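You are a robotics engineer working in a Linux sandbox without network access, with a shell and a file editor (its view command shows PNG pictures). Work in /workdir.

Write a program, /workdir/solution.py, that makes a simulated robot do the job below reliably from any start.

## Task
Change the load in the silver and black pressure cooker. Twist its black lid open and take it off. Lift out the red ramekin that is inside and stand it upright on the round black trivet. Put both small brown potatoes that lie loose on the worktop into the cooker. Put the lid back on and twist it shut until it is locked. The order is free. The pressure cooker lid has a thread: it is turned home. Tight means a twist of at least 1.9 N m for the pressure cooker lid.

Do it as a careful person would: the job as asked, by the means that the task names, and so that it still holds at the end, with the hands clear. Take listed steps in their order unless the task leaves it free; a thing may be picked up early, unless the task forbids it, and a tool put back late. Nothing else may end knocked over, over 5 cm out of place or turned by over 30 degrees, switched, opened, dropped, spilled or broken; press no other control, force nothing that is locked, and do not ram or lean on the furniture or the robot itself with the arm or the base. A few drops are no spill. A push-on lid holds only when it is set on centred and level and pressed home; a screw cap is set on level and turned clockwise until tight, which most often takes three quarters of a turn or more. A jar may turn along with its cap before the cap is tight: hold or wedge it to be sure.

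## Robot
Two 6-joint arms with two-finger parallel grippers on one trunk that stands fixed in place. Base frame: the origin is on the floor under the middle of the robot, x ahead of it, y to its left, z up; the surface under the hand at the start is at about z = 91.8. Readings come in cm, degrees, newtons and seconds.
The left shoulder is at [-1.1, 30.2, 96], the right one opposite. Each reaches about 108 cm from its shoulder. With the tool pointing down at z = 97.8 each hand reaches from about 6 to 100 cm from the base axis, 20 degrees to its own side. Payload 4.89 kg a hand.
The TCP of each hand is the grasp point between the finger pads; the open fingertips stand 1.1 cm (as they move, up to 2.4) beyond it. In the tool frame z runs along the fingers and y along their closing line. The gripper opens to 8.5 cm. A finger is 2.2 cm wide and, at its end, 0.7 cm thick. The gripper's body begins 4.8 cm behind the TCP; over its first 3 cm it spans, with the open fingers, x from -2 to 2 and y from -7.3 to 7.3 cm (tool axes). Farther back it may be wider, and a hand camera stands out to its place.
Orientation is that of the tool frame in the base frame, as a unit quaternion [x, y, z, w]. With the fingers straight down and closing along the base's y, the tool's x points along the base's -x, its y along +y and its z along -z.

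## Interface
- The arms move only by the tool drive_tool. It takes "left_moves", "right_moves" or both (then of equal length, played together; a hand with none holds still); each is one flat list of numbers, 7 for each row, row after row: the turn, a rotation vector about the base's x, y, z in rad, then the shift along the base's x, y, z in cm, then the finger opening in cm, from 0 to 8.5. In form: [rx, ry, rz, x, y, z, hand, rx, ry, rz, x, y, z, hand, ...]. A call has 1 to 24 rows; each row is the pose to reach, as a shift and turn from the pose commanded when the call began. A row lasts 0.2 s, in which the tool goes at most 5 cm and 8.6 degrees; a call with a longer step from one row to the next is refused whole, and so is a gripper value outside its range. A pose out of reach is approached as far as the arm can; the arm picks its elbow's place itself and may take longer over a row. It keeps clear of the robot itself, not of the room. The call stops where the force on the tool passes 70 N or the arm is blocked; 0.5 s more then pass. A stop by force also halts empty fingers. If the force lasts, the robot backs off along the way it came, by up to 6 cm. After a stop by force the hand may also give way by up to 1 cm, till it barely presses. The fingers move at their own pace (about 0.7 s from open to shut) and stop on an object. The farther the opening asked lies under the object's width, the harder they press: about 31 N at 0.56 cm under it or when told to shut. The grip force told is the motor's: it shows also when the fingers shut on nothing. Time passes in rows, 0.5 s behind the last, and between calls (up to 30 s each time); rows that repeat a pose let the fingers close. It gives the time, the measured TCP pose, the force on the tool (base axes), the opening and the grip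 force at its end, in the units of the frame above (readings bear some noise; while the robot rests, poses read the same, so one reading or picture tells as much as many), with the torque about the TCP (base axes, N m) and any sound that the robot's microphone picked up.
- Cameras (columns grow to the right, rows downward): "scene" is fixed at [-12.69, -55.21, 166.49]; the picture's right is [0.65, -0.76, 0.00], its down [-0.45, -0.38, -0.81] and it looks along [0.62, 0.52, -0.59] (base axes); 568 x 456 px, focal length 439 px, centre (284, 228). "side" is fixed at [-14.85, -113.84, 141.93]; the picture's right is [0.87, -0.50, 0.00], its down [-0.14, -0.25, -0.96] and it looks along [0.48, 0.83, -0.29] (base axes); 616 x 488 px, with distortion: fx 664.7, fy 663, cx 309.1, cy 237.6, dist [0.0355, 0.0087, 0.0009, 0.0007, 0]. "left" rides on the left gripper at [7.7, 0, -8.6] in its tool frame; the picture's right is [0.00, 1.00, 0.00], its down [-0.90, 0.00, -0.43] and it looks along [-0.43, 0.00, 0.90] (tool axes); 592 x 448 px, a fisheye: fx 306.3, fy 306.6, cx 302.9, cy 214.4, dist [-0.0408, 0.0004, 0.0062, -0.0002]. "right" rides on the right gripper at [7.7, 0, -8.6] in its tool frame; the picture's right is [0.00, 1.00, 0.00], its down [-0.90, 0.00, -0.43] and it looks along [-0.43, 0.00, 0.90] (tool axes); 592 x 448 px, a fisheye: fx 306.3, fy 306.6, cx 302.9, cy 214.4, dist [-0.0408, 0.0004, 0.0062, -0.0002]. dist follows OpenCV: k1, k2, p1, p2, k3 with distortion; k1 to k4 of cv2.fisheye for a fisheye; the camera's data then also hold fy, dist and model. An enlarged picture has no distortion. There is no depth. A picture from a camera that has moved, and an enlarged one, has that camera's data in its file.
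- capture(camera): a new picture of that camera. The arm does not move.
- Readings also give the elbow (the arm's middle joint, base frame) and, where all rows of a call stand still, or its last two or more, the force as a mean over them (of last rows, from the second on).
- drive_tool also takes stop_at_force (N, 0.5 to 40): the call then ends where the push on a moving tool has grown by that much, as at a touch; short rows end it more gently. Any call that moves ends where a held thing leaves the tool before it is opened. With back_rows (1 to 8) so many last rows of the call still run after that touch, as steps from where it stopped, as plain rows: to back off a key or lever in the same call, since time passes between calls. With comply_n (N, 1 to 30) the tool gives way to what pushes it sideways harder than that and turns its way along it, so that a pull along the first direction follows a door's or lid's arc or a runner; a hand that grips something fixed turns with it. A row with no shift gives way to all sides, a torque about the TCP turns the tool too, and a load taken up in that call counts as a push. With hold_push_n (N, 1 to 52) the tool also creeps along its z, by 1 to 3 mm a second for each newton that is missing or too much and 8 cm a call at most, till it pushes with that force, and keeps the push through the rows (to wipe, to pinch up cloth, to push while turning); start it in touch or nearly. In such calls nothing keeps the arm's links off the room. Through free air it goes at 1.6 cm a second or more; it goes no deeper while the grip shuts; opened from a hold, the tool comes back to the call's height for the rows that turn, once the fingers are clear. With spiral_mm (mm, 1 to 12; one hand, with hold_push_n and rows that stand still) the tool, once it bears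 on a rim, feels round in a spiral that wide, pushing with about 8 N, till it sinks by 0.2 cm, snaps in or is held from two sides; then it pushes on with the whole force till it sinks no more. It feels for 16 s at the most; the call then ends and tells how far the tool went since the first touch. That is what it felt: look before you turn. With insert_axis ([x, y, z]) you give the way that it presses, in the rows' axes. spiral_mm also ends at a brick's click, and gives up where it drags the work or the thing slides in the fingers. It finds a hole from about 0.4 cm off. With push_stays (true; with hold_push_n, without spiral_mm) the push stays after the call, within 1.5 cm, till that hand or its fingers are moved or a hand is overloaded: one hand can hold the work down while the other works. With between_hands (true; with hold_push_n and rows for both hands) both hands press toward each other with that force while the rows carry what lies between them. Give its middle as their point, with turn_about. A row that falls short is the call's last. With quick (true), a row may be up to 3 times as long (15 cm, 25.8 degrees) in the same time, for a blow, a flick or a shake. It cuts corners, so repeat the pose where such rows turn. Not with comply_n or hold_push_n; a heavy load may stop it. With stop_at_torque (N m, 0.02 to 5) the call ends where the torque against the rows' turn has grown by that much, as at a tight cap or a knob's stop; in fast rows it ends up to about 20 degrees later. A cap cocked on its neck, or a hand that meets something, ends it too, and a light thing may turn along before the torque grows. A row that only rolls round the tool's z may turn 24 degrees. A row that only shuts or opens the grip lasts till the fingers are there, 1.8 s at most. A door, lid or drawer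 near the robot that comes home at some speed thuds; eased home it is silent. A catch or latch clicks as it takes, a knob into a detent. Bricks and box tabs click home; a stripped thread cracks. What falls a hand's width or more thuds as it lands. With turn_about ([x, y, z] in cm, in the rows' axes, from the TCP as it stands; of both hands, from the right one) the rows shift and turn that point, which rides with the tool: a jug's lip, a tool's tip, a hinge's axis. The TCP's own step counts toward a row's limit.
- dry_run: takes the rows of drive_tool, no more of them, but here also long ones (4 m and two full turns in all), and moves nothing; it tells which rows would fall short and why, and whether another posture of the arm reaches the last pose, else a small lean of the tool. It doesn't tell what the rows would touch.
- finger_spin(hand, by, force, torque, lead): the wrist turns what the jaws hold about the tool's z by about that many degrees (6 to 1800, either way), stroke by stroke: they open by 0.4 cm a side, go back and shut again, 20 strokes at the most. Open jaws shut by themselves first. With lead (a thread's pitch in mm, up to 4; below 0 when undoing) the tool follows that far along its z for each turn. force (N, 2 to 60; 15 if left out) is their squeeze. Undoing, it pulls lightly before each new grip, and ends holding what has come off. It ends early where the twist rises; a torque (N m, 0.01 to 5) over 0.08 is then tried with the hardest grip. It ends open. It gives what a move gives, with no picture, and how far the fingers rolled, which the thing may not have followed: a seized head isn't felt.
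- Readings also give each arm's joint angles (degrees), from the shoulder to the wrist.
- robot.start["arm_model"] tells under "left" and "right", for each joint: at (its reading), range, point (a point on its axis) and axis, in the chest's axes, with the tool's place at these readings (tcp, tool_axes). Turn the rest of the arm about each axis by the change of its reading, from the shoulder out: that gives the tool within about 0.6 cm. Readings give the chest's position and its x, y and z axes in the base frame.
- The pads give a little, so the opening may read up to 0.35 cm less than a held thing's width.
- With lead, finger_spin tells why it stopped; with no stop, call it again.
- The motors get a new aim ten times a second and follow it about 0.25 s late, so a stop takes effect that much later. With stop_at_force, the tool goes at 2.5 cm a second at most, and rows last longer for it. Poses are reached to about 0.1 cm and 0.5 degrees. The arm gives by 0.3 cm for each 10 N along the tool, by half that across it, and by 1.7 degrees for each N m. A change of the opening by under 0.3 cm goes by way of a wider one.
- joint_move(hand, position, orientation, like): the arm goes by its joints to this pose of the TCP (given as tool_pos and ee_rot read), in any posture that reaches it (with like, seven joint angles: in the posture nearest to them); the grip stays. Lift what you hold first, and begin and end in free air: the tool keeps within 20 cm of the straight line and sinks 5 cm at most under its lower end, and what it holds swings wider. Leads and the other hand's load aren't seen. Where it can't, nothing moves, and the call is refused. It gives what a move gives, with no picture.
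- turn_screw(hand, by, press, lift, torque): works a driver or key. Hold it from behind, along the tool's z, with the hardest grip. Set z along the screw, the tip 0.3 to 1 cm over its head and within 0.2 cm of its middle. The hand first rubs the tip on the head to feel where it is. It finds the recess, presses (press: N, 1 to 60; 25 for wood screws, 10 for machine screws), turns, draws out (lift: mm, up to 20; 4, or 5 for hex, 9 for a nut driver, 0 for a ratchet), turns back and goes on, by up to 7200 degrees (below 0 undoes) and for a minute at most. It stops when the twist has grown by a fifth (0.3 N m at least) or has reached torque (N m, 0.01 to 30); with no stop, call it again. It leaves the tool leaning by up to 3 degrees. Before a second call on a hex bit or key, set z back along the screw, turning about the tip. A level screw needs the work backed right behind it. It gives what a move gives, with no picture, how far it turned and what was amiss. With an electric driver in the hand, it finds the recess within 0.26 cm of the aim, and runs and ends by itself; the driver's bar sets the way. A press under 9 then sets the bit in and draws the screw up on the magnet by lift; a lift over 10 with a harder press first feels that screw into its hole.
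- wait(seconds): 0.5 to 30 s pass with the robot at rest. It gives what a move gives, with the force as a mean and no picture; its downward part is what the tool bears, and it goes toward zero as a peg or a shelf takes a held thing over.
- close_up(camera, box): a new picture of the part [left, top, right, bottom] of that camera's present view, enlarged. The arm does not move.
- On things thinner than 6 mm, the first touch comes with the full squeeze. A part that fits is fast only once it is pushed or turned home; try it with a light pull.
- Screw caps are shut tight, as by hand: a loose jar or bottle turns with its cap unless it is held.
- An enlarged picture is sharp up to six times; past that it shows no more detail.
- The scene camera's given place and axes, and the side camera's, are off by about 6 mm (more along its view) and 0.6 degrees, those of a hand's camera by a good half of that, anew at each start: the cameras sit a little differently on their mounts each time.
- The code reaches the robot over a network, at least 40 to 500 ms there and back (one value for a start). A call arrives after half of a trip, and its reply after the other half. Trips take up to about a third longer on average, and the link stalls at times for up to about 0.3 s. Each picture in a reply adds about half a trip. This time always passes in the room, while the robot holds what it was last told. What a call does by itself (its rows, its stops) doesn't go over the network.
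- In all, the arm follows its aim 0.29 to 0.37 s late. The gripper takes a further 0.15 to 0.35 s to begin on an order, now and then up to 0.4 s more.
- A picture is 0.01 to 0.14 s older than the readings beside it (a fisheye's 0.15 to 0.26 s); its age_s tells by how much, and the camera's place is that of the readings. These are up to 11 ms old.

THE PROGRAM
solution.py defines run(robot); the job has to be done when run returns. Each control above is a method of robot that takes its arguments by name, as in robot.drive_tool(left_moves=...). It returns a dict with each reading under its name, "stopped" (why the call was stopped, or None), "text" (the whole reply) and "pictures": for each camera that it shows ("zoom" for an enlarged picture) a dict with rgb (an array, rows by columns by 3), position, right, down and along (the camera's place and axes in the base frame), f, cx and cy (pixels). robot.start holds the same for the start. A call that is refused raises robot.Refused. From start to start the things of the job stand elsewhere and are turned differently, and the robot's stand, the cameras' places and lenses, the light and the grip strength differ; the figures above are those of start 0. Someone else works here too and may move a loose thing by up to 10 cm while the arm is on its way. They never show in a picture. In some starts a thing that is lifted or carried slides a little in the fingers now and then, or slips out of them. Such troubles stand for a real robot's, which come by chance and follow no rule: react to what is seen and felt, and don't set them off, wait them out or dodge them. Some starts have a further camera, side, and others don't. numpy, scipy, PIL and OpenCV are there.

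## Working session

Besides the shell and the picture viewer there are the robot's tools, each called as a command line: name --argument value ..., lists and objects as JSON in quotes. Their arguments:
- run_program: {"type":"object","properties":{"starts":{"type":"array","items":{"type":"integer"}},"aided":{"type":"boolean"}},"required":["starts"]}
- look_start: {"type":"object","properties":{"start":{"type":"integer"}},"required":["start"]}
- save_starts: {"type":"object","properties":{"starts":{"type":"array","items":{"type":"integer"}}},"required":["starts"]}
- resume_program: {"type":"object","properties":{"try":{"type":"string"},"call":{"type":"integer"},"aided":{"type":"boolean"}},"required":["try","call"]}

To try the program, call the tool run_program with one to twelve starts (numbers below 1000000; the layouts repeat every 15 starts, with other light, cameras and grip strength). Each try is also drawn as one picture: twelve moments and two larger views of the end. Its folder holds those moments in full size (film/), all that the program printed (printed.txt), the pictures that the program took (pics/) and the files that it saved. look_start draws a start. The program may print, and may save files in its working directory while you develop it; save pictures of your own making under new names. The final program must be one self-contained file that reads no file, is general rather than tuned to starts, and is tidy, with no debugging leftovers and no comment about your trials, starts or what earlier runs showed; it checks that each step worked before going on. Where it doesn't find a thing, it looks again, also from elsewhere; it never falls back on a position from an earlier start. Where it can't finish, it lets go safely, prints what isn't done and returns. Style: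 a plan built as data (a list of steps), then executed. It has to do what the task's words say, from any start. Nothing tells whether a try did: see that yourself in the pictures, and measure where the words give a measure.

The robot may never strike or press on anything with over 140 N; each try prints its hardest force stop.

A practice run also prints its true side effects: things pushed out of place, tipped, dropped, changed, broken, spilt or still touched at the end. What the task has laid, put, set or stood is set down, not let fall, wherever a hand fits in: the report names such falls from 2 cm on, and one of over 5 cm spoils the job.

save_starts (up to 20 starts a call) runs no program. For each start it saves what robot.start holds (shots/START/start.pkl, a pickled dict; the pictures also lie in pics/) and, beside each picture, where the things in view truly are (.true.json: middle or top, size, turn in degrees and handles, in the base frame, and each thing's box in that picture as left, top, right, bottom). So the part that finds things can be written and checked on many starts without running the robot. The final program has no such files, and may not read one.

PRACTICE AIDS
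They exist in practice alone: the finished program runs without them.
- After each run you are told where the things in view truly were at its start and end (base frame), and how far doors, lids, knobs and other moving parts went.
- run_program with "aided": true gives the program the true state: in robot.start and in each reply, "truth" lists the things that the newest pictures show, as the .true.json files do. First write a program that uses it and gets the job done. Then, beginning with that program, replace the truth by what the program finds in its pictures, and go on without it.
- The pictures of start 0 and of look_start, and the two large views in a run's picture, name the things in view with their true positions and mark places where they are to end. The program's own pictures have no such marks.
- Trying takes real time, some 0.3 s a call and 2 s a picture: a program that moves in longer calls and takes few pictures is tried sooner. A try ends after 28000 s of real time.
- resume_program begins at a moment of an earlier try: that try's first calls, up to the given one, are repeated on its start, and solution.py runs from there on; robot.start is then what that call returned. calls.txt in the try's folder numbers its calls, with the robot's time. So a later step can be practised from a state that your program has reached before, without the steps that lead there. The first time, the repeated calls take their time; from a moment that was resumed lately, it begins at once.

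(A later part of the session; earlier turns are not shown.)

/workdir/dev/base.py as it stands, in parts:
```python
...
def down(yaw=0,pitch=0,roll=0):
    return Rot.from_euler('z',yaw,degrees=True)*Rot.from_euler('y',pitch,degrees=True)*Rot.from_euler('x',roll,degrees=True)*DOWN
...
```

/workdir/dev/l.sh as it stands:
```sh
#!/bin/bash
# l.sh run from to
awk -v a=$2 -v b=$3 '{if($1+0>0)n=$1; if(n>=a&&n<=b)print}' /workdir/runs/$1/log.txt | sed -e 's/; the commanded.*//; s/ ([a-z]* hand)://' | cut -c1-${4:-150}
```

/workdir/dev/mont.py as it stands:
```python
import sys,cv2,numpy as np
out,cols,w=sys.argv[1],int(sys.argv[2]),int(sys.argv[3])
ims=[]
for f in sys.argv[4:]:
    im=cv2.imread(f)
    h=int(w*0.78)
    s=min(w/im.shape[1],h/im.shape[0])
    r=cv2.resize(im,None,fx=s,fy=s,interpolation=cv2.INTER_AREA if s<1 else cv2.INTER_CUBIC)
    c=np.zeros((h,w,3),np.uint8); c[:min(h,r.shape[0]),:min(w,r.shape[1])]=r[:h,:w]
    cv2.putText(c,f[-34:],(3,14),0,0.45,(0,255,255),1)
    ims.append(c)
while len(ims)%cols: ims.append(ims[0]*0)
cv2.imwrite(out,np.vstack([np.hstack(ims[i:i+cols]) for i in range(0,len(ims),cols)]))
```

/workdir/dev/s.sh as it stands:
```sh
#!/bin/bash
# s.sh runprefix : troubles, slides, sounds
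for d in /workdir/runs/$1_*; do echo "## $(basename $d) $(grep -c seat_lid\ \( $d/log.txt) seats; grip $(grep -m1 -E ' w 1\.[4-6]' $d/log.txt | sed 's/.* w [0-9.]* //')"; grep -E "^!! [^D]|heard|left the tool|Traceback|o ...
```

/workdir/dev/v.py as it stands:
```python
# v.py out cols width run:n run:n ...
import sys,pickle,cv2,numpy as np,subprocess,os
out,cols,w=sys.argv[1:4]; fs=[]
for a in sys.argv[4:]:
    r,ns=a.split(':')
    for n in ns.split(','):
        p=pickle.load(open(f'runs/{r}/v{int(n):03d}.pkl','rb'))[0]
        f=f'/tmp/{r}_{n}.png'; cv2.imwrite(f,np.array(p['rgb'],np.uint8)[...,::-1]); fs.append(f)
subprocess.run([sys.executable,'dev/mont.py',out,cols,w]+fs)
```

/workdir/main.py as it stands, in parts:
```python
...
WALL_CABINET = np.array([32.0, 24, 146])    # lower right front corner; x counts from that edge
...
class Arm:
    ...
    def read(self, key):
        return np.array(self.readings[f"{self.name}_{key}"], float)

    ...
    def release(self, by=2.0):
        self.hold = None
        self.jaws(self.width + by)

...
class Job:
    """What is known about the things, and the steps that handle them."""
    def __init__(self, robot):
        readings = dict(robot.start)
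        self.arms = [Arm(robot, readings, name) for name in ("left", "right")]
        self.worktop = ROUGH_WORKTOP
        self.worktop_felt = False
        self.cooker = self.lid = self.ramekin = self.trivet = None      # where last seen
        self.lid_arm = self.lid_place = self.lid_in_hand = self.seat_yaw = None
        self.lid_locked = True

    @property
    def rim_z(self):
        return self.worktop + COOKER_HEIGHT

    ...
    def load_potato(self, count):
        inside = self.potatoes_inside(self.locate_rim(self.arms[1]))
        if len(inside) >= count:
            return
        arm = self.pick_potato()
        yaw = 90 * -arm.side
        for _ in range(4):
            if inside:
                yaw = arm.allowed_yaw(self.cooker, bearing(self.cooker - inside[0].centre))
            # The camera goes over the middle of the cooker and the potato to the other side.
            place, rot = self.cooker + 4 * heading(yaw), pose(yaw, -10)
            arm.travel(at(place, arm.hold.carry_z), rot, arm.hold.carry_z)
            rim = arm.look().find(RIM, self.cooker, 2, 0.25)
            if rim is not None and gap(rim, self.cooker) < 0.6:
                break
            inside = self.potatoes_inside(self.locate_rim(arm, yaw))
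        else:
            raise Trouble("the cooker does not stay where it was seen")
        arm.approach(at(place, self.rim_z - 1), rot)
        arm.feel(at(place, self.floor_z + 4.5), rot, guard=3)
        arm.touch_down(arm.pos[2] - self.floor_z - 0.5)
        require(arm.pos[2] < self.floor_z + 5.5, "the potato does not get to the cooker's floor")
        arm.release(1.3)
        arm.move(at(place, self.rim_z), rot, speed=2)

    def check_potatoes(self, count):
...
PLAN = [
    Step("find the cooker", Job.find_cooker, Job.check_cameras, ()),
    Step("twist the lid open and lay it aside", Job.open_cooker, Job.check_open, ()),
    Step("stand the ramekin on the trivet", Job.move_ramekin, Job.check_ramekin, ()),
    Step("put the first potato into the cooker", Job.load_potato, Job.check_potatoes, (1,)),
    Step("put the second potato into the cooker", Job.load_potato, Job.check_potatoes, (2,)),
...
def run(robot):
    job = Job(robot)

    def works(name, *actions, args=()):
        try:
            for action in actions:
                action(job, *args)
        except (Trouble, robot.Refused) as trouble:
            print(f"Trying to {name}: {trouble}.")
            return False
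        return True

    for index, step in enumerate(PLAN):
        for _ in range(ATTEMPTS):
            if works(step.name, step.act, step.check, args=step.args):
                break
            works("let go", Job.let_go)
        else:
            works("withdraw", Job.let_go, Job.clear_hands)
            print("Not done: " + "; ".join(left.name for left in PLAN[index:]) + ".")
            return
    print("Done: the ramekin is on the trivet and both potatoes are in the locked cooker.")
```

```bash
cd /workdir && dev/s.sh 022 | cut -c1-150 | awk 'NR<60' | grep -v "out of reach" ; dev/l.sh 022_start57 36 58 130; ./py dev/v.py /tmp/a.png 3 520 022_start57:$(grep " look " runs/022_start57/log.txt | awk '$1>44{print $1}' | head -6 | paste -sd,)
```

```text
## 022_start102 1 seats; grip 38 
## 022_start117 1 seats; grip 28 
## 022_start57 0 seats; grip 28 
45 98.7 l 65.88 24.64 118.59 R -40 -3 0 F -0.3 -0.4 0.0 T 0.01 w 0.02 23 row 13 (left hand): the held thing left the tool; the commanded pose is now t
!! Trying to twist the lid open and lay it aside: the lid slipped out of the fingers.
!! Trying to twist the lid open and lay it aside: the lid was not found.
!! Trying to twist the lid open and lay it aside: the lid was not found.
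!! Trying to twist the lid open and lay it aside: the lid was not found.
!! Trying to twist the lid open and lay it aside: the lid was not found.
!! Trying to twist the lid open and lay it aside: the lid was not found.
!! Trying to twist the lid open and lay it aside: the lid was not found.
!! Trying to twist the lid open and lay it aside: the lid was not found.
!! Not done: twist the lid open and lay it aside; stand the ramekin on the trivet; put the first potato into the cooker; put the second potato into th
## 022_start67 1 seats; grip 23 
136 308.8 r 70.22 -3.92 110.0 R -87 -10 0 F 0.8 -1.2 1.0 T 0.04 w 0.77 2 row 11 (right hand): the held thing left the tool; the commanded pose is now 
!! Trying to put the second potato into the cooker: the potato slipped out of the fingers.
   . measure_lid_in_hand -> 0.80 (-0.05 0.01 5.85) 
## 022_start68 1 seats; grip 36 
## 022_start69 1 seats; grip 38 
## 022_start72 1 seats; grip 31 
171 376.4 l 65.63 61.98 117.96 R -52 0 0 F -0.4 -0.6 0.0 T 0.01 w 0.0 18 row 8 (left hand): the held thing left the tool; the commanded pose is now th
!! Trying to put the lid on and twist it tight: the lid slipped out of the fingers.
   . measure_lid_in_hand -> 0.97 (0.11 0.06 6.13) 
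## 022_start87 1 seats; grip 42 
36 82.6 l 69.98 -4.97 115.49 R -29 0 0 F -0.12 0.07 -6.3 T -0.02 w 1.57 28 
37 84.0 l 70.0 -4.92 115.78 R -29 0 0 F -0.5 0.4 -6.3 T -0.04 w 1.57 28 
38 85.7 l 69.99 -4.93 115.79 R -29 0 0 F -0.06 0.06 -6.39 T -0.02 w 1.57 28 
39 87.2 l 69.9 -4.9 116.51 R -29 0 0 F -1.8 0.1 -5.4 T -0.02 w 1.57 28 
40 88.9 l 69.89 -4.91 116.51 R -29 0 0 F -0.1 -0.14 -6.64 T 0.02 w 1.57 27 
   . lid_comes_up -> True  
41 91.4 l 70.13 -5.0 118.24 R -29 -4 -1 F -0.13 -0.08 -6.2 T -0.02 w 1.57 28 
42 93.2 l 70.13 -5.0 118.25 R -29 -4 -1 F 0.14 0.19 -6.36 T 0.04 w 1.57 28 
43 94.9 l 69.98 -4.91 118.51 R -29 -5 0 F 0.3 0.05 -6.48 T -0.01 w 1.57 28 
   44 look lift_lid measure_lid_in_hand
   . measure_lid_in_hand -> 0.28 (-0.30 0.07 5.09) 
== lay_lid_aside
45 98.7 l 65.88 24.64 118.59 R -40 -3 0 F -0.3 -0.4 0.0 T 0.01 w 0.02 23 row 13 the held thing left the tool
46 100.6 l 65.96 24.33 118.57 R -40 -3 0 F 0.11 0.02 0.09 T -0.02 w 0.02 22 
!! Trying to twist the lid open and lay it aside: the lid slipped out of the fingers.
== let_go
== open_cooker
== grip_lid
47 102.7 l 65.92 24.26 125.79 R -40 -3 0 F -0.23 -0.03 0.26 T 0.0 w 0.02 22 
48 104.9 l 66.17 24.3 125.82 R -53 0 0 F -0.06 0.03 0.04 T 0.02 w 0.02 22 
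49 107.0 l 66.17 24.3 125.82 R -53 0 0 F 0.06 -0.04 0.04 T -0.02 w 8.49 0 
   50 look locate look_down
   . find lid (65.96 24.33 93.36) 18 0.55 [93.36 96.36 99.36 109.86] -> None  
51 109.5 l 70.51 28.26 125.77 R -53 -1 1 F 0.41 0.28 -0.09 T 0.04 w 8.49 0 
   52 look locate look_down
   . find lid (71.62 28.10 93.36) 18 0.55 [93.36 96.36 99.36 109.86] -> None  
53 111.8 l 71.98 28.12 125.88 R -53 -4 3 F 0.21 -0.1 0.16 T -0.01 w 8.49 0 
   54 look locate look_down
   . find lid (74.64 27.72 93.36) 18 0.55 [93.36 96.36 99.36 109.86] -> None  
55 116.6 l 43.96 0.15 128.85 R 0 -22 0 F 0.09 -0.22 -0.13 T 0.04 w 8.49 0 
   56 look sightings survey
57 121.1 l 67.18 -5.25 126.19 R -53 -10 3 F -0.15 -0.12 0.3 T -0.02 w 8.49 0 
   58 look locate look_down
   . bar_yaw (70.01 -4.95 108.45) -> None  
   . find lid (67.81 -4.59 109.86) 18 0.55 [93.36 96.36 99.36 109.86] -> None  
```

View /tmp/a.png

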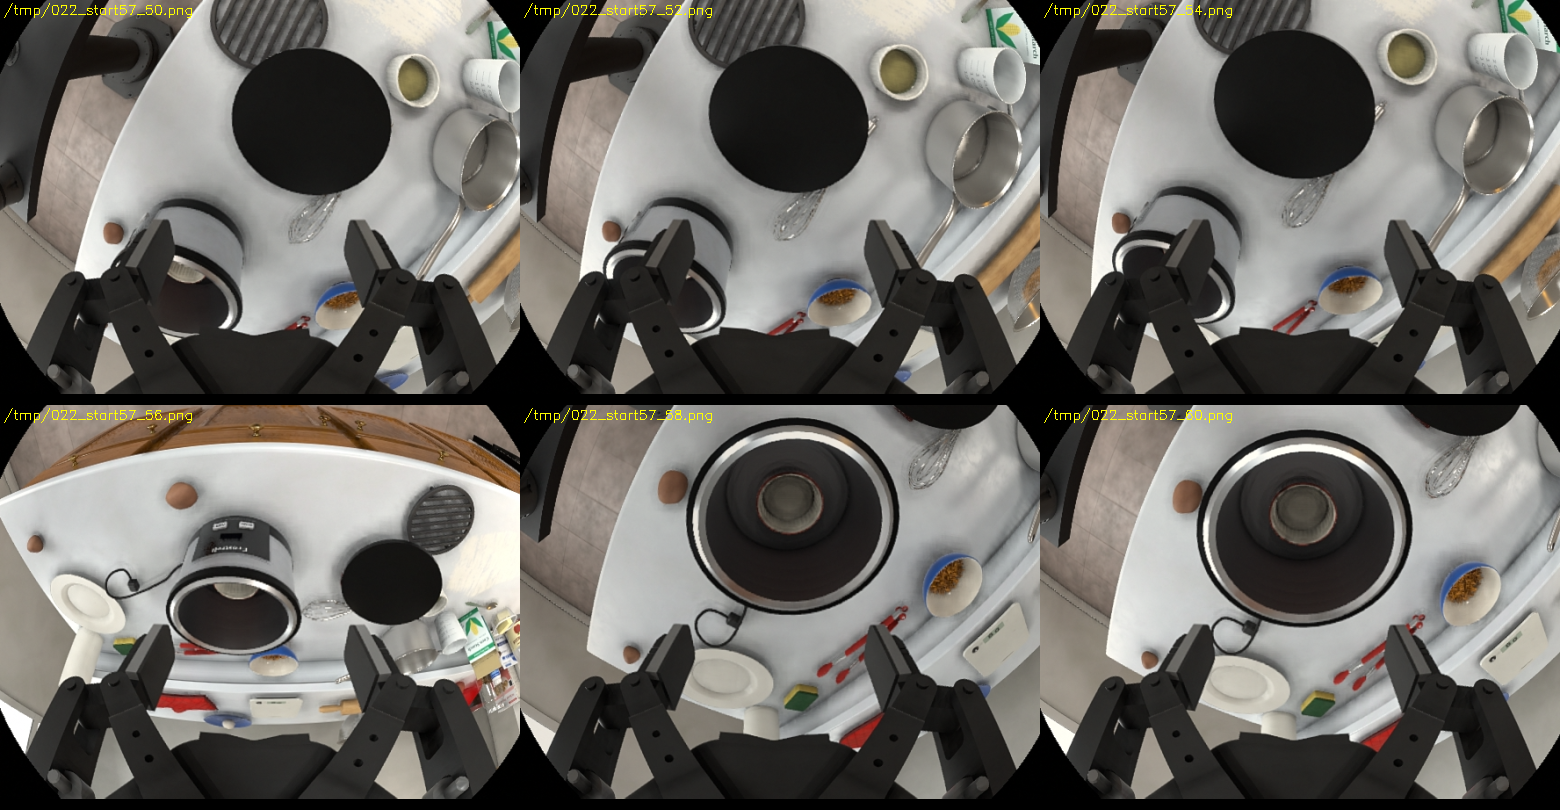

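```bash
cd /workdir && dev/l.sh 022_start67 126 146 130; echo; dev/l.sh 022_start72 166 240 120
```

```text
   126 look load_potato pick_potato
   . potatoes (77.75 -16.79 94.07) 1.20 -> [P(77.57 -16.83 94.07)]  
127 288.1 r 77.78 -16.7 95.17 R 27 -1 20 F -0.36 0.23 -0.3 T 0.0 w 7.03 0 
128 290.4 r 77.78 -16.69 95.2 R 27 -1 20 F -0.15 -0.06 0.16 T 0.02 w 5.49 24 
129 292.1 r 77.59 -16.78 97.58 R 27 0 20 F -0.26 0.14 -0.36 T -0.04 w 5.49 24 
130 294.0 r 77.78 -16.73 102.24 R 27 -1 20 F -0.46 0.03 -0.58 T -0.01 w 5.49 24 
131 296.1 r 77.71 -16.77 108.05 R 26 -1 20 F 0.11 0.06 -1.01 T 0.01 w 5.49 24 
132 298.4 r 77.73 -16.67 115.36 R 27 -1 20 F 0.06 -0.09 -0.66 T 0.03 w 5.49 24 
133 303.9 r 70.29 -3.97 115.4 R -86 -10 0 F 0.2 -0.6 -1.3 T 0.01 w 5.49 24 
134 305.2 r 70.24 -4.05 115.37 R -87 -10 0 F -0.4 0.15 -0.47 T 0.0 w 5.49 23 
   135 look load_potato
   . find open cooker (70.03 0.04 108.26) 2 0.25 -> (70.02 -0.08 108.26)  
136 308.8 r 70.22 -3.92 110.0 R -87 -10 0 F 0.8 -1.2 1.0 T 0.04 w 0.77 2 row 11 the held thing left the tool
137 310.5 r 70.25 -3.9 109.86 R -87 -10 0 F -0.07 0.21 -0.07 T -0.01 w 0.02 19 
!! Trying to put the second potato into the cooker: the potato slipped out of the fingers.
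== let_go
== load_potato 2
138 313.0 r 70.25 -3.92 125.83 R -88 -5 10 F 0.45 0.0 0.26 T -0.03 w 0.02 19 
139 318.5 r 69.85 -0.12 126.13 R 31 -10 0 F 0.0 -0.3 -0.4 T 0.0 w 0.02 20 
140 320.0 r 69.79 -0.1 126.09 R 33 -10 0 F 0.01 0.07 -0.29 T 0.03 w 0.02 19 
141 322.1 r 69.79 -0.1 126.09 R 33 -10 0 F -0.01 -0.12 0.11 T 0.0 w 8.5 0 
   142 look locate look_down
   . find open cooker (70.03 0.04 108.26) 18 0.55 [108.37] -> (70.05 -0.01 108.26)  
   . potatoes (70.05 -0.01 97.07) 7.50 -> [P(69.82 4.13 97.07) P(68.01 -5.70 97.07)]  
   143 look locate look_down
   . find open cooker (70.05 -0.01 108.26) 18 0.55 [108.37] -> (70.04 -0.02 108.26)  
   . potatoes (70.04 -0.02 97.07) 7.50 -> [P(69.81 4.11 97.07) P(67.99 -5.70 97.07)]  
   . check_potatoes 2 -> None  ('[(-0.16 -0.08 -0.07) (-0.10 -0.21 0.18)]', np.float64(91.87), '(63.32 69.53 91.80)')
== close_cooker
144 326.8 r 38.03 -29.96 128.92 R 0 -22 0 F -0.14 -0.27 0.15 T -0.02 w 8.5 0 
145 331.1 l 69.14 -0.56 126.05 R -54 -10 3 F 0.21 -0.37 0.09 T -0.02 w 8.55 0 
   146 look locate look_down
   . find open cooker (70.04 -0.02 108.26) 18 0.55 [108.37] -> (70.09 -0.12 108.43)  
== grip_lid

166 367.9 l 65.75 62.12 99.32 R -52 0 0 F 0.13 -0.1 -6.3 T 0.02 w 1.6 31 
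167 369.1 l 65.76 62.12 100.05 R -52 0 0 F 0.5 -0.9 -6.9 T 0.03 w 1.6 30 
168 370.6 l 65.77 62.13 100.03 R -52 0 0 F -0.01 -0.19 -6.51 T 0.04 w 1.6 31 
   . lid_comes_up -> True  
169 372.7 l 65.57 62.05 101.41 R -52 0 0 F -0.24 0.05 -6.34 T -0.03 w 1.6 31 
170 374.2 l 65.57 62.05 101.41 R -52 0 0 F -0.03 -0.26 -6.29 T 0.03 w 1.6 31 
171 376.4 l 65.63 61.98 117.96 R -52 0 0 F -0.4 -0.6 0.0 T 0.01 w 0.0 18 row 8 the held thing left the tool
172 378.1 l 65.62 61.98 117.97 R -52 0 0 F -0.15 -0.06 0.1 T 0.0 w 0.0 18 
!! Trying to put the lid on and twist it tight: the lid slipped out of the fingers.
== let_go
== close_cooker
173 380.1 l 65.68 61.94 125.89 R -52 0 0 F -0.7 0.33 0.45 T 0.02 w 0.0 18 
174 385.6 l 68.6 -4.97 126.07 R -53 -12 3 F -0.6 -0.1 -0.6 T -0.01 w 0.0 18 
175 386.7 l 68.6 -4.99 126.07 R -53 -12 3 F -0.14 0.13 0.04 T 0.0 w 0.0 18 
176 388.8 l 68.61 -4.99 126.07 R -53 -12 3 F 0.02 0.02 0.09 T 0.04 w 8.47 0 
   177 look locate look_down
   . find open cooker (70.19 -5.19 108.27) 18 0.55 [108.40] -> (70.16 -5.20 108.29)  
== grip_lid
178 394.6 l 65.62 62.0 125.87 R -53 0 0 F 0.0 -0.7 0.4 T -0.02 w 8.53 0 
179 395.7 l 65.62 61.99 125.88 R -53 0 0 F 0.01 0.26 0.02 T 0.0 w 8.47 0 
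   180 look locate look_down
   . bar_yaw (65.66 62.20 93.39) -> 130.00  
   . find lid (65.56 62.10 93.37) 18 0.55 [93.40 96.40 99.40 109.90] -> (65.66 62.20 93.39)  
   . bar_yaw (65.66 62.20 93.39) -> 130.00  
181 398.3 l 65.67 62.26 112.46 R -50 0 0 F 0.07 0.27 -0.05 T -0.01 w 4.45 0 
182 404.0 l 65.67 62.21 102.27 R -50 0 0 F -0.19 -0.23 0.03 T -0.02 w 4.45 0 
   183 look close_cooker grip_lid
   . bar_yaw (65.82 62.24 93.49) -> 129.00  
   . find lid (65.66 62.20 93.39) 3 0.35 -> (65.82 62.24 93.49)  
184 406.6 l 65.81 62.14 99.7 R -50 0 0 F -0.13 0.2 -0.13 T 0.03 w 4.45 0 
185 409.1 l 65.82 62.16 98.17 R -50 0 0 F 0.4 -0.8 -0.3 T -0.01 w 4.45 0 row 9 TOUCH
186 410.6 l 65.82 62.16 98.16 R -50 0 0 F -0.6 -0.6 0.3 T -0.05 w 4.56 0 row 4 TOUCH
187 412.1 l 65.78 62.22 98.48 R -50 0 0 F -0.19 0.12 0.34 T 0.01 w 4.56 0 
188 414.1 l 65.78 62.21 98.47 R -50 0 0 F -0.21 -0.56 0.21 T -0.16 w 1.62 31 
   189 look pinch_bar measure_lid_in_hand
   . measure_lid_in_hand -> 0.19 (0.09 0.13 5.10) 
190 415.4 l 65.8 62.25 98.63 R -50 0 0 F 0.3 0.2 -5.7 T 0.02 w 1.56 31 
191 416.9 l 65.81 62.25 98.64 R -50 0 0 F 0.14 -0.13 -6.05 T -0.01 w 1.56 31 
192 418.1 l 65.82 62.27 99.2 R -50 0 0 F -0.5 0.6 -6.2 T 0.0 w 1.56 31 
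193 419.6 l 65.83 62.27 99.18 R -50 0 0 F -0.14 -0.06 -6.5 T 0.01 w 1.56 31 
194 420.7 l 65.83 62.29 99.48 R -50 0 0 F -0.1 0.4 -6.7 T -0.04 w 1.56 31 
195 422.2 l 65.84 62.3 99.48 R -50 0 0 F 0.13 -0.02 -6.34 T 0.01 w 1.56 32 
196 423.4 l 65.88 62.18 99.98 R -50 0 0 F 0.6 1.1 -6.4 T 0.03 w 1.56 31 
197 424.9 l 65.88 62.18 99.98 R -50 0 0 F 0.1 -0.05 -6.51 T -0.01 w 1.56 31 
   . lid_comes_up -> True  
198 427.0 l 65.69 62.32 101.45 R -50 0 0 F -0.14 0.06 -6.58 T 0.03 w 1.56 31 
199 428.5 l 65.69 62.32 101.45 R -50 0 0 F -0.03 0.12 -6.59 T 0.0 w 1.56 31 
200 431.0 l 65.83 62.26 118.7 R -50 0 0 F 0.01 -0.06 -6.19 T 0.0 w 1.56 32 
   201 look lift_lid measure_lid_in_hand
   . measure_lid_in_hand -> 0.07 (0.07 0.10 5.16) 
202 436.9 l 70.2 -5.29 118.6 R -53 -5 1 F 0.4 0.3 -6.3 T -0.02 w 1.59 31 
203 438.1 l 70.22 -5.3 118.58 R -53 -5 1 F 0.01 0.11 -6.34 T -0.03 w 1.59 31 
   204 look carry_lid measure_lid_in_hand
   . measure_lid_in_hand -> 0.97 (0.11 0.06 6.13) 
== seat_lid (70.16 -5.20 108.29)
205 440.2 l 70.04 -5.3 116.68 R -53 0 0 F -0.21 0.18 -6.58 T 0.01 w 1.59 31 
206 441.3 l 70.05 -5.3 116.69 R -53 0 0 F 0.3 -0.6 -6.0 T -0.01 w 1.59 30 left hand out of reach, approached as far as t
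207 443.2 l 70.13 -5.16 116.18 R -52 0 0 F -4.7 4.5 -9.0 T 0.11 w 1.59 31 row 5 TOUCH
208 444.7 l 70.14 -5.21 116.2 R -53 0 0 F -0.6 0.6 -6.3 T -0.04 w 1.59 31 row 4 TOUCH
   209 look seat_lid measure_lid_in_hand
   . measure_lid_in_hand -> 0.03 (0.12 0.05 6.11) 
210 446.6 l 69.99 -5.22 116.21 R -53 -1 0 F 0.34 0.26 -1.57 T -0.01 w 4.65 0 
211 449.1 l 69.96 -5.22 114.86 R -53 0 0 F -0.3 0.6 0.6 T 0.02 w 4.65 0 row 9 TOUCH
212 450.4 l 69.95 -5.22 114.86 R -53 0 0 F -0.6 0.7 0.9 T 0.0 w 4.65 0 row 3 TOUCH
213 451.9 l 69.94 -5.23 115.19 R -53 0 0 F 0.06 0.07 -0.15 T 0.02 w 4.65 0 
214 453.6 l 70.05 -5.16 115.21 R -53 0 0 F 1.2 0.59 0.39 T 0.05 w 1.57 31 
   215 look pinch_bar measure_lid_in_hand
   . measure_lid_in_hand -> 0.14 (0.03 0.12 5.14) 
216 455.0 l 70.04 -5.14 115.21 R -52 0 0 F 9.23 -2.6 9.8 T 0.0 w 1.57 31 
217 458.1 l 70.02 -5.16 115.2 R -76 0 0 F 3.2 -0.7 8.8 T 0.26 w 1.57 31 
218 459.8 l 70.02 -5.16 115.2 R -76 0 0 F -0.55 1.64 3.1 T 0.05 w 1.57 31 
219 460.9 l 70.03 -5.16 115.2 R -76 0 0 F -4.0 4.0 -4.1 T 0.07 w 1.57 31 
220 462.5 l 70.03 -5.16 115.2 R -76 0 0 F -4.02 3.95 -3.54 T 0.04 w 1.57 31 
221 463.6 l 70.04 -5.16 115.2 R -76 0 0 F -6.2 5.3 -10.4 T 0.04 w 1.57 31 
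222 465.1 l 70.04 -5.16 115.2 R -76 0 0 F -5.56 5.35 -10.04 T 0.12 w 1.57 31 
223 466.2 l 70.17 -5.23 115.25 R -76 0 0 F -6.0 6.0 -17.7 T 0.03 w 1.57 31 
224 467.7 l 70.17 -5.22 115.25 R -76 0 0 F -5.66 5.57 -17.52 T 0.01 w 1.57 31 
225 469.2 l 70.08 -5.18 115.22 R -76 0 0 F -4.26 6.03 -17.0 T 0.05 w 1.57 31 
226 471.0 l 70.06 -5.18 115.21 R -76 0 0 F 10.93 -5.28 -1.72 T 0.03 w 1.57 31 
227 472.7 l 70.07 -5.18 115.21 R -76 0 0 F 4.47 0.15 -3.33 T -0.01 w 1.57 31 
228 474.4 l 70.07 -5.18 115.21 R -76 0 0 F 0.77 0.0 -2.58 T 0.04 w 1.57 31 
   . lid_comes_up -> False  
== tighten_lid
229 475.9 l 70.04 -5.15 115.14 R -76 -1 1 F 6.67 -3.98 24.24 T 0.05 w 1.57 31 
230 478.2 l 70.0 -5.14 115.11 R -87 -1 1 F 10.3 -6.3 49.3 T 0.92 w 1.6 30 
231 480.6 l 69.95 -5.19 115.09 R -98 -1 1 F 9.2 -7.7 51.0 T 1.37 w 1.74 31 
232 482.9 l 69.91 -5.24 115.07 R -109 0 1 F 9.7 -11.0 48.7 T 1.64 w 1.86 31 
233 485.2 l 69.91 -5.31 115.07 R -115 0 1 F 8.0 -12.2 52.3 T 1.74 w 2.04 31 
234 487.6 l 69.89 -5.35 115.04 R -121 0 1 F 8.6 -14.7 51.7 T 2.06 w 2.34 30 
235 489.9 l 69.83 -5.43 114.99 R -126 0 1 F 8.0 -17.7 50.2 T 2.13 w 2.71 30 
236 493.1 l 69.87 -5.41 115.07 R -129 0 1 F 0.9 -2.5 3.6 T 0.67 w 2.76 30 row 8 the torque grew by the amount asked
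237 494.9 l 69.87 -5.39 115.08 R -129 0 1 F -3.25 0.24 1.11 T 0.61 w 2.71 31 
238 496.6 l 69.88 -5.36 115.08 R -127 0 1 F -0.47 0.71 0.16 T 0.57 w 2.69 31 
239 498.3 l 69.87 -5.33 115.05 R -127 0 1 F -1.49 2.84 0.33 T 0.56 w 2.6 31 
240 499.9 l 69.86 -5.38 114.99 R -128 0 1 F -0.13 0.93 -0.24 T 0.01 w 5.12 0 
```

```bash
cd /workdir && for d in runs/021_* runs/022_*; do echo -n "$(basename $d): "; awk '/== tighten_lid/{f=1;next} f&&/^[0-9]/{ if($15+0>30 || /torque grew/){printf "%s/%s/w%s%s ",$8,$16,$18,(/torque grew/?"*":"")} } f&&/look/{exit}' <(sed 's/  */ /g' $d/log.txt | awk '{ if($1+0>0 && $11=="F"){t=$14; $15=t}; print}'); echo; done; grep -h "out of reach" runs/022_start{102,117,72,87}/log.txt | cut -c1-110
```

```text
021_start55: -83/1.44/w1.71 -95/1.67/w1.9 -101/1.84/w2.02 -106/2.11/w2.29 -112/2.44/w2.56 
021_start56: -82/1.18/w1.89 -94/1.38/w2.11 -106/1.65/w2.36 -111/1.93/w2.58 -117/2.26/w2.89 
021_start57: -83/1.23/w1.78 -94/1.49/w2.04 -106/1.77/w2.23 -111/2.09/w2.53 -117/2.42/w2.78 
021_start58: -83/1.4/w1.69 -95/1.68/w1.96 -101/1.78/w2.05 -106/2.04/w2.27 -112/2.41/w2.55 
021_start59: -82/1.1/w1.83 -94/1.43/w2.11 -106/1.65/w2.28 -111/1.89/w2.52 -116/2.17/w2.84 -122/2.49/w3.32 
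021_start60: -84/1.27/w1.84 -95/1.69/w1.95 -101/1.87/w1.99 -107/2.18/w2.29 -112/2.54/w2.52 
021_start61: -84/1.3/w1.69 -96/1.1/w2.07 -108/1.58/w2.53 -119/2.24/w2.95 
021_start62: -83/1.46/w1.68 -95/1.69/w1.91 -101/1.8/w2.02 -106/2.11/w2.31 -111/2.53/w2.57 
021_start63: -81/1.08/w1.73 -93/1.33/w2.07 -105/1.62/w2.48 -110/1.77/w2.54 -116/2.02/w2.91 -121/2.43/w3.4 
021_start64: -85/1.15/w1.92 -96/1.36/w2.28 -108/1.7/w2.55 -113/2.07/w2.6 -116/0.59/w2.8* 
021_start65: -84/1.45/w1.69 -95/1.71/w1.93 -101/1.82/w2.02 -106/2.3/w2.3 
021_start66: -83/1.27/w1.76 -95/1.74/w1.89 -100/1.92/w1.98 -106/2.35/w2.24 
022_start102: -85/1.11/w1.94 -96/1.6/w2.1 -107/2.11/w2.28 -113/2.53/w2.49 
022_start117: -84/1.3/w1.71 -95/1.59/w2.02 -107/1.81/w2.24 -112/2.09/w2.55 -117/2.39/w2.85 
022_start57: 
022_start67: -83/1.1/w1.78 -94/1.4/w2.06 -106/1.69/w2.26 -112/2.05/w2.57 -117/2.14/w3.09 -119/0.56/w2.93* 
022_start68: -84/1.39/w1.74 -96/1.61/w1.84 -101/1.82/w2.06 -107/2.22/w2.3 
022_start69: -84/1.36/w1.73 -96/1.7/w1.91 -101/1.79/w2.03 -107/2.21/w2.28 
022_start72: -87/0.92/w1.6 -98/1.37/w1.74 -109/1.64/w1.86 -115/1.74/w2.04 -121/2.06/w2.34 -126/2.13/w2.71 -129/0.67/w2.76* 
022_start87: -84/1.39/w1.77 -95/1.67/w1.82 -100/2.15/w2.0 -106/2.51/w2.21 
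200 453.7 l 69.92 -5.06 115.06 R -108 0 0 F -0.5 0.45 -1.09 T 0.04 w 4.88 0 left hand out of reach, approached
206 441.3 l 70.05 -5.3 116.69 R -53 0 0 F 0.3 -0.6 -6.0 T -0.01 w 1.59 30 left hand out of reach, approached a
```

```bash
cd /workdir && ./py - <<'EOF'
s=open('main.py').read()
def rep(a,b):
    global s
    assert s.count(a)==1,(a,s.count(a))
    s=s.replace(a,b)
rep("""        self.lid_locked = True

    @property
""","""        self.lid_locked = True
        self.potatoes_set_down = 0

    @property
""")
rep("""        if len(inside) >= count:
            return
""","""        if len(inside) >= count:
            if self.potatoes_set_down < count:
                print("Not done as asked: a potato fell into the cooker and was not set down.")
            return
""")
rep("""        arm.release(1.3)
""","""        arm.release(1.3)
        self.potatoes_set_down = count
""")
open('main.py','w').write(s)
EOF
./mk; cat >> solution.py <<'EOF'
_ji=Job.__init__
def _init(s,robot):
    st=dict(robot.start)
    st.setdefault('arm_model',{'left':{'point':[[6.0,42.02,-0.04]]},'right':{'point':[[6.0,-42.02,-0.04]]}})
    robot.start=st
    _ji(s,robot)
    s.arms[0].mount_error=np.array([-0.46,0.42,-0.56]); s.arms[1].mount_error=np.array([0.35,0.23,-0.14])
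    for a in s.arms: a.cabinet=WALL_CABINET+46*X
    s.worktop=91.85; s.worktop_felt=True; s.lid_locked=False
    s.cooker=np.array([70.05,-5.01,108.19]); s.trivet=np.array([57.41,37.62,93.03])
Job.__init__=_init
PLAN[:]=[PLAN[2]]
EOF
```

```text
(no output)
```

resume_program --try "021_start57" --call 71

```text
start 57: the program ran to its end; ended at 235 s after 27 calls; force stops 0; side effects: none; picture: runs/023_start57/film.png
truly, at the start (base frame, cm): pressure cooker middle [70.0, -5.0, 100.0], turned -90.0 degrees; trivet top [57.3, 37.6, 93.6], turned 104.0 degrees; potato middle [54.1, -14.1, 93.5], turned 84.0 degrees; potato middle [60.6, -58.5, 93.9], turned -76.0 degrees; pressure cooker lid middle [70.0, -5.0, 111.9], turned -90.0 degrees; cooker cook key middle [59.0, -2.7, 96.2], slid to -0.0 (shut 0.0, open 0.2); cooker off key middle [59.0, -7.3, 96.2], slid to -0.0 (shut 0.0, open 0.2)
truly, at the end (base frame, cm): pressure cooker middle [70.0, -5.0, 100.0], turned -90.0 degrees; ramekin middle [57.6, 37.7, 95.9], turned -131.0 degrees; trivet top [57.3, 37.6, 93.6], turned 104.0 degrees; potato middle [54.1, -14.1, 93.5], turned 84.0 degrees; potato middle [60.6, -58.5, 93.9], turned -76.0 degrees; trivet middle [57.3, 37.6, 92.7], turned 104.0 degrees; pastry brush middle [75.0, 28.0, 92.4], turned -86.0 degrees; ramekin middle [81.0, 45.0, 94.1], turned -90.0 degrees; pressure cooker lid middle [61.1, 62.6, 95.3], turned -53.0 degrees; whisk middle [84.0, 23.0, 94.5], turned -88.0 degrees
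truly, parts that move: cooker cook key slides from 0 (shut) to 2 (open) mm: -0 at the start, -0 to -0 on the way, -0 at the end; cooker off key slides from 0 (shut) to 2 (open) mm: -0 at the start, -0 to -0 on the way, -0 at the end; linen drawer slides from 0 (shut) to 400 (open) mm: 0 at the start, 0 to 0 on the way, 0 at the end; corn starch box flap turns from 0 (shut) to 170 (open) degrees: 100 at the start, 100 to 100 on the way, 100 at the end; baking soda box flap turns from 0 (shut) to 170 (open) degrees: 84 at the start, 84 to 84 on the way, 84 at the end; cutlery drawer slides from 0 (shut) to 400 (open) mm: 0 at the start, 0 to 0 on the way, 0 at the end; utensil drawer slides from 0 (shut) to 400 (open) mm: 0 at the start, 0 to 0 on the way, 0 at the end
27 Done: the ramekin is on the trivet and both potatoes are in the locked cooker.
```

```bash
cd /workdir && dev/l.sh 023_start57 1 22 130
```

```text
1 171.4 l 57.41 37.28 125.89 R -5 0 0 F -0.1 -1.0 -0.2 T 0.0 w 8.53 0 
2 172.9 l 57.41 37.56 125.89 R -5 0 0 F 0.1 -0.13 -0.05 T -0.03 w 8.53 0 
   3 look locate look_down
   . find trivet (57.41 37.62 93.03) 18 0.55 [93.25] -> (57.42 37.65 93.05)  
   . find ramekin (57.42 37.65 98.25) 6 0.50 -> None  
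== grip_ramekin left
4 179.2 l 66.2 -5.29 125.68 R -119 -1 10 F -0.2 0.0 -0.4 T -0.01 w 8.53 0 
5 180.7 l 66.24 -5.49 125.61 R -120 -1 9 F 0.2 0.29 0.06 T 0.0 w 8.53 0 
   6 look locate look_down
   . find open cooker (70.05 -5.01 108.19) 18 0.55 [108.35] -> (70.04 -5.01 108.20)  
   . find ramekin (70.04 -5.01 99.45) 6 -> (68.41 -7.40 99.71)  
7 186.3 l 70.83 -3.83 114.42 R -34 0 0 F 0.08 -0.02 -0.09 T 0.0 w 3.51 0 
8 192.6 l 71.11 -4.13 103.25 R -34 11 0 F -0.25 0.18 0.08 T -0.01 w 3.51 0 
   9 look move_ramekin grip_ramekin
   . find ramekin (68.41 -7.40 99.71) 2 0.30 -> (68.59 -7.61 99.49)  
10 196.1 l 71.12 -4.15 99.72 R -34 14 0 F -0.12 -0.12 0.18 T 0.02 w 3.51 0 
11 197.5 l 71.12 -4.15 99.72 R -34 14 0 F -0.16 -0.12 -0.07 T 0.02 w 3.51 0 
12 199.2 l 71.24 -4.26 100.1 R -34 13 0 F -0.1 -0.05 0.3 T -0.01 w 3.04 0 
13 201.0 l 71.21 -4.27 100.14 R -34 13 0 F -0.71 -0.05 0.92 T -0.07 w 0.63 28 
14 203.5 l 71.21 -4.17 105.07 R -34 9 0 F -0.03 -0.03 -1.95 T -0.01 w 0.6 28 
15 206.0 l 71.22 -4.28 117.29 R -34 -4 0 F -0.07 -0.19 -1.57 T -0.03 w 0.6 27 
16 210.6 l 61.48 38.16 117.31 R -73 15 0 F 0.15 0.25 -1.72 T -0.05 w 0.56 27 
17 212.9 l 61.71 38.23 106.71 R -74 15 0 F 0.01 0.08 -2.1 T 0.02 w 0.56 27 
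18 216.5 l 61.66 38.07 101.67 R -74 15 0 F 0.08 -0.29 -1.69 T 0.02 w 0.56 27 
   19 look move_ramekin
   . find trivet (57.42 37.65 93.05) 3 0.25 -> (57.40 37.55 93.31)  
20 218.7 l 61.67 38.09 101.63 R -73 15 0 F 0.25 -0.19 -1.95 T -0.01 w 0.56 27 
21 221.5 l 61.62 38.07 99.85 R -73 14 0 F -0.5 -0.4 -1.7 T 0.04 w 0.56 26 row 10 TOUCH
22 223.1 l 61.64 38.08 99.85 R -73 14 0 F -0.2 0.3 -2.1 T 0.02 w 0.56 27 row 4 TOUCH
```

```bash
cd /workdir && ./py - <<'EOF'
s=open('main.py').read()
def rep(a,b):
    global s
    assert s.count(a)==1,(a,s.count(a))
    s=s.replace(a,b)
rep("""            if self.potatoes_set_down < count:
                print("Not done as asked: a potato fell into the cooker and was not set down.")
""","")
rep("self.potatoes_set_down = count","self.potatoes_set_down += 1")
rep("""    print("Done: the ramekin is on the trivet and both potatoes are in the locked cooker.")
""","""    if job.potatoes_set_down < 2:
        print("Not done as asked: a potato fell into the cooker instead of being set down.")
    else:
        print("Done: the ramekin is on the trivet and both potatoes are in the locked cooker.")
""")
open('main.py','w').write(s)
EOF
cp main.py solution.py; cp main.py dev/main_024.py; ./py -c "import solution; print(len(solution.PLAN))"; awk 'length>100' solution.py; grep -n -i -E "truth|open\(|pickle|debug|trial|start [0-9]" solution.py; grep -n "#" solution.py | cut -c1-120
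```

```text
8
725:    def check_open(self):
15:# The furniture. The worktop's height and the distance to its front edge are measured early on.
17:WALL_CABINET = np.array([32.0, 24, 146])    # lower right front corner; x counts from that edge
19:# Sizes of the things. Heights count from whatever a thing stands on.
22:LID_TOUCH, LID_GRIP = 6.35, 6.7         # TCP with the fingertips on the lid; gripping its bar
27:TIGHT_TWIST, PEAK_TWIST = 2.2, 2.8      # at rest and while turning; 1.9 is asked
30:WRIST_RANGE = 155                       # either way, with a margin
31:WRIST_BACK, WRIST_ROOM = 24.2, 7.5      # how far it is behind the TCP; the room that it needs
32:SAFE_HEIGHT = 34                        # of an empty hand over the worktop
33:LOOKOUTS = [(38, 30), (44, 0), (38, 56), (56, 36)]      # for the left hand; the first is home
54:# ---------------------------------------------------------------- geometry
91:# ---------------------------------------------------------------- seeing
101:# A round edge: the shade that shows it, its radius and whether the shade grows (+1) or falls (-1)
102:# outward, first for the edge that is measured and then for the bolder one that it is spotted by.
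265:# ---------------------------------------------------------------- moving
462:# ---------------------------------------------------------------- the job
472:        self.cooker = self.lid = self.ramekin = self.trivet = None      # where last seen
489:    # ---- getting about and looking
593:    # ---- the lid
711:                # Pressing down keeps the cooker from turning along.
799:    # ---- the ramekin
882:    # ---- the potatoes
952:            # The camera goes over the middle of the cooker and the potato to the other side.
974:    # ---- ending
```

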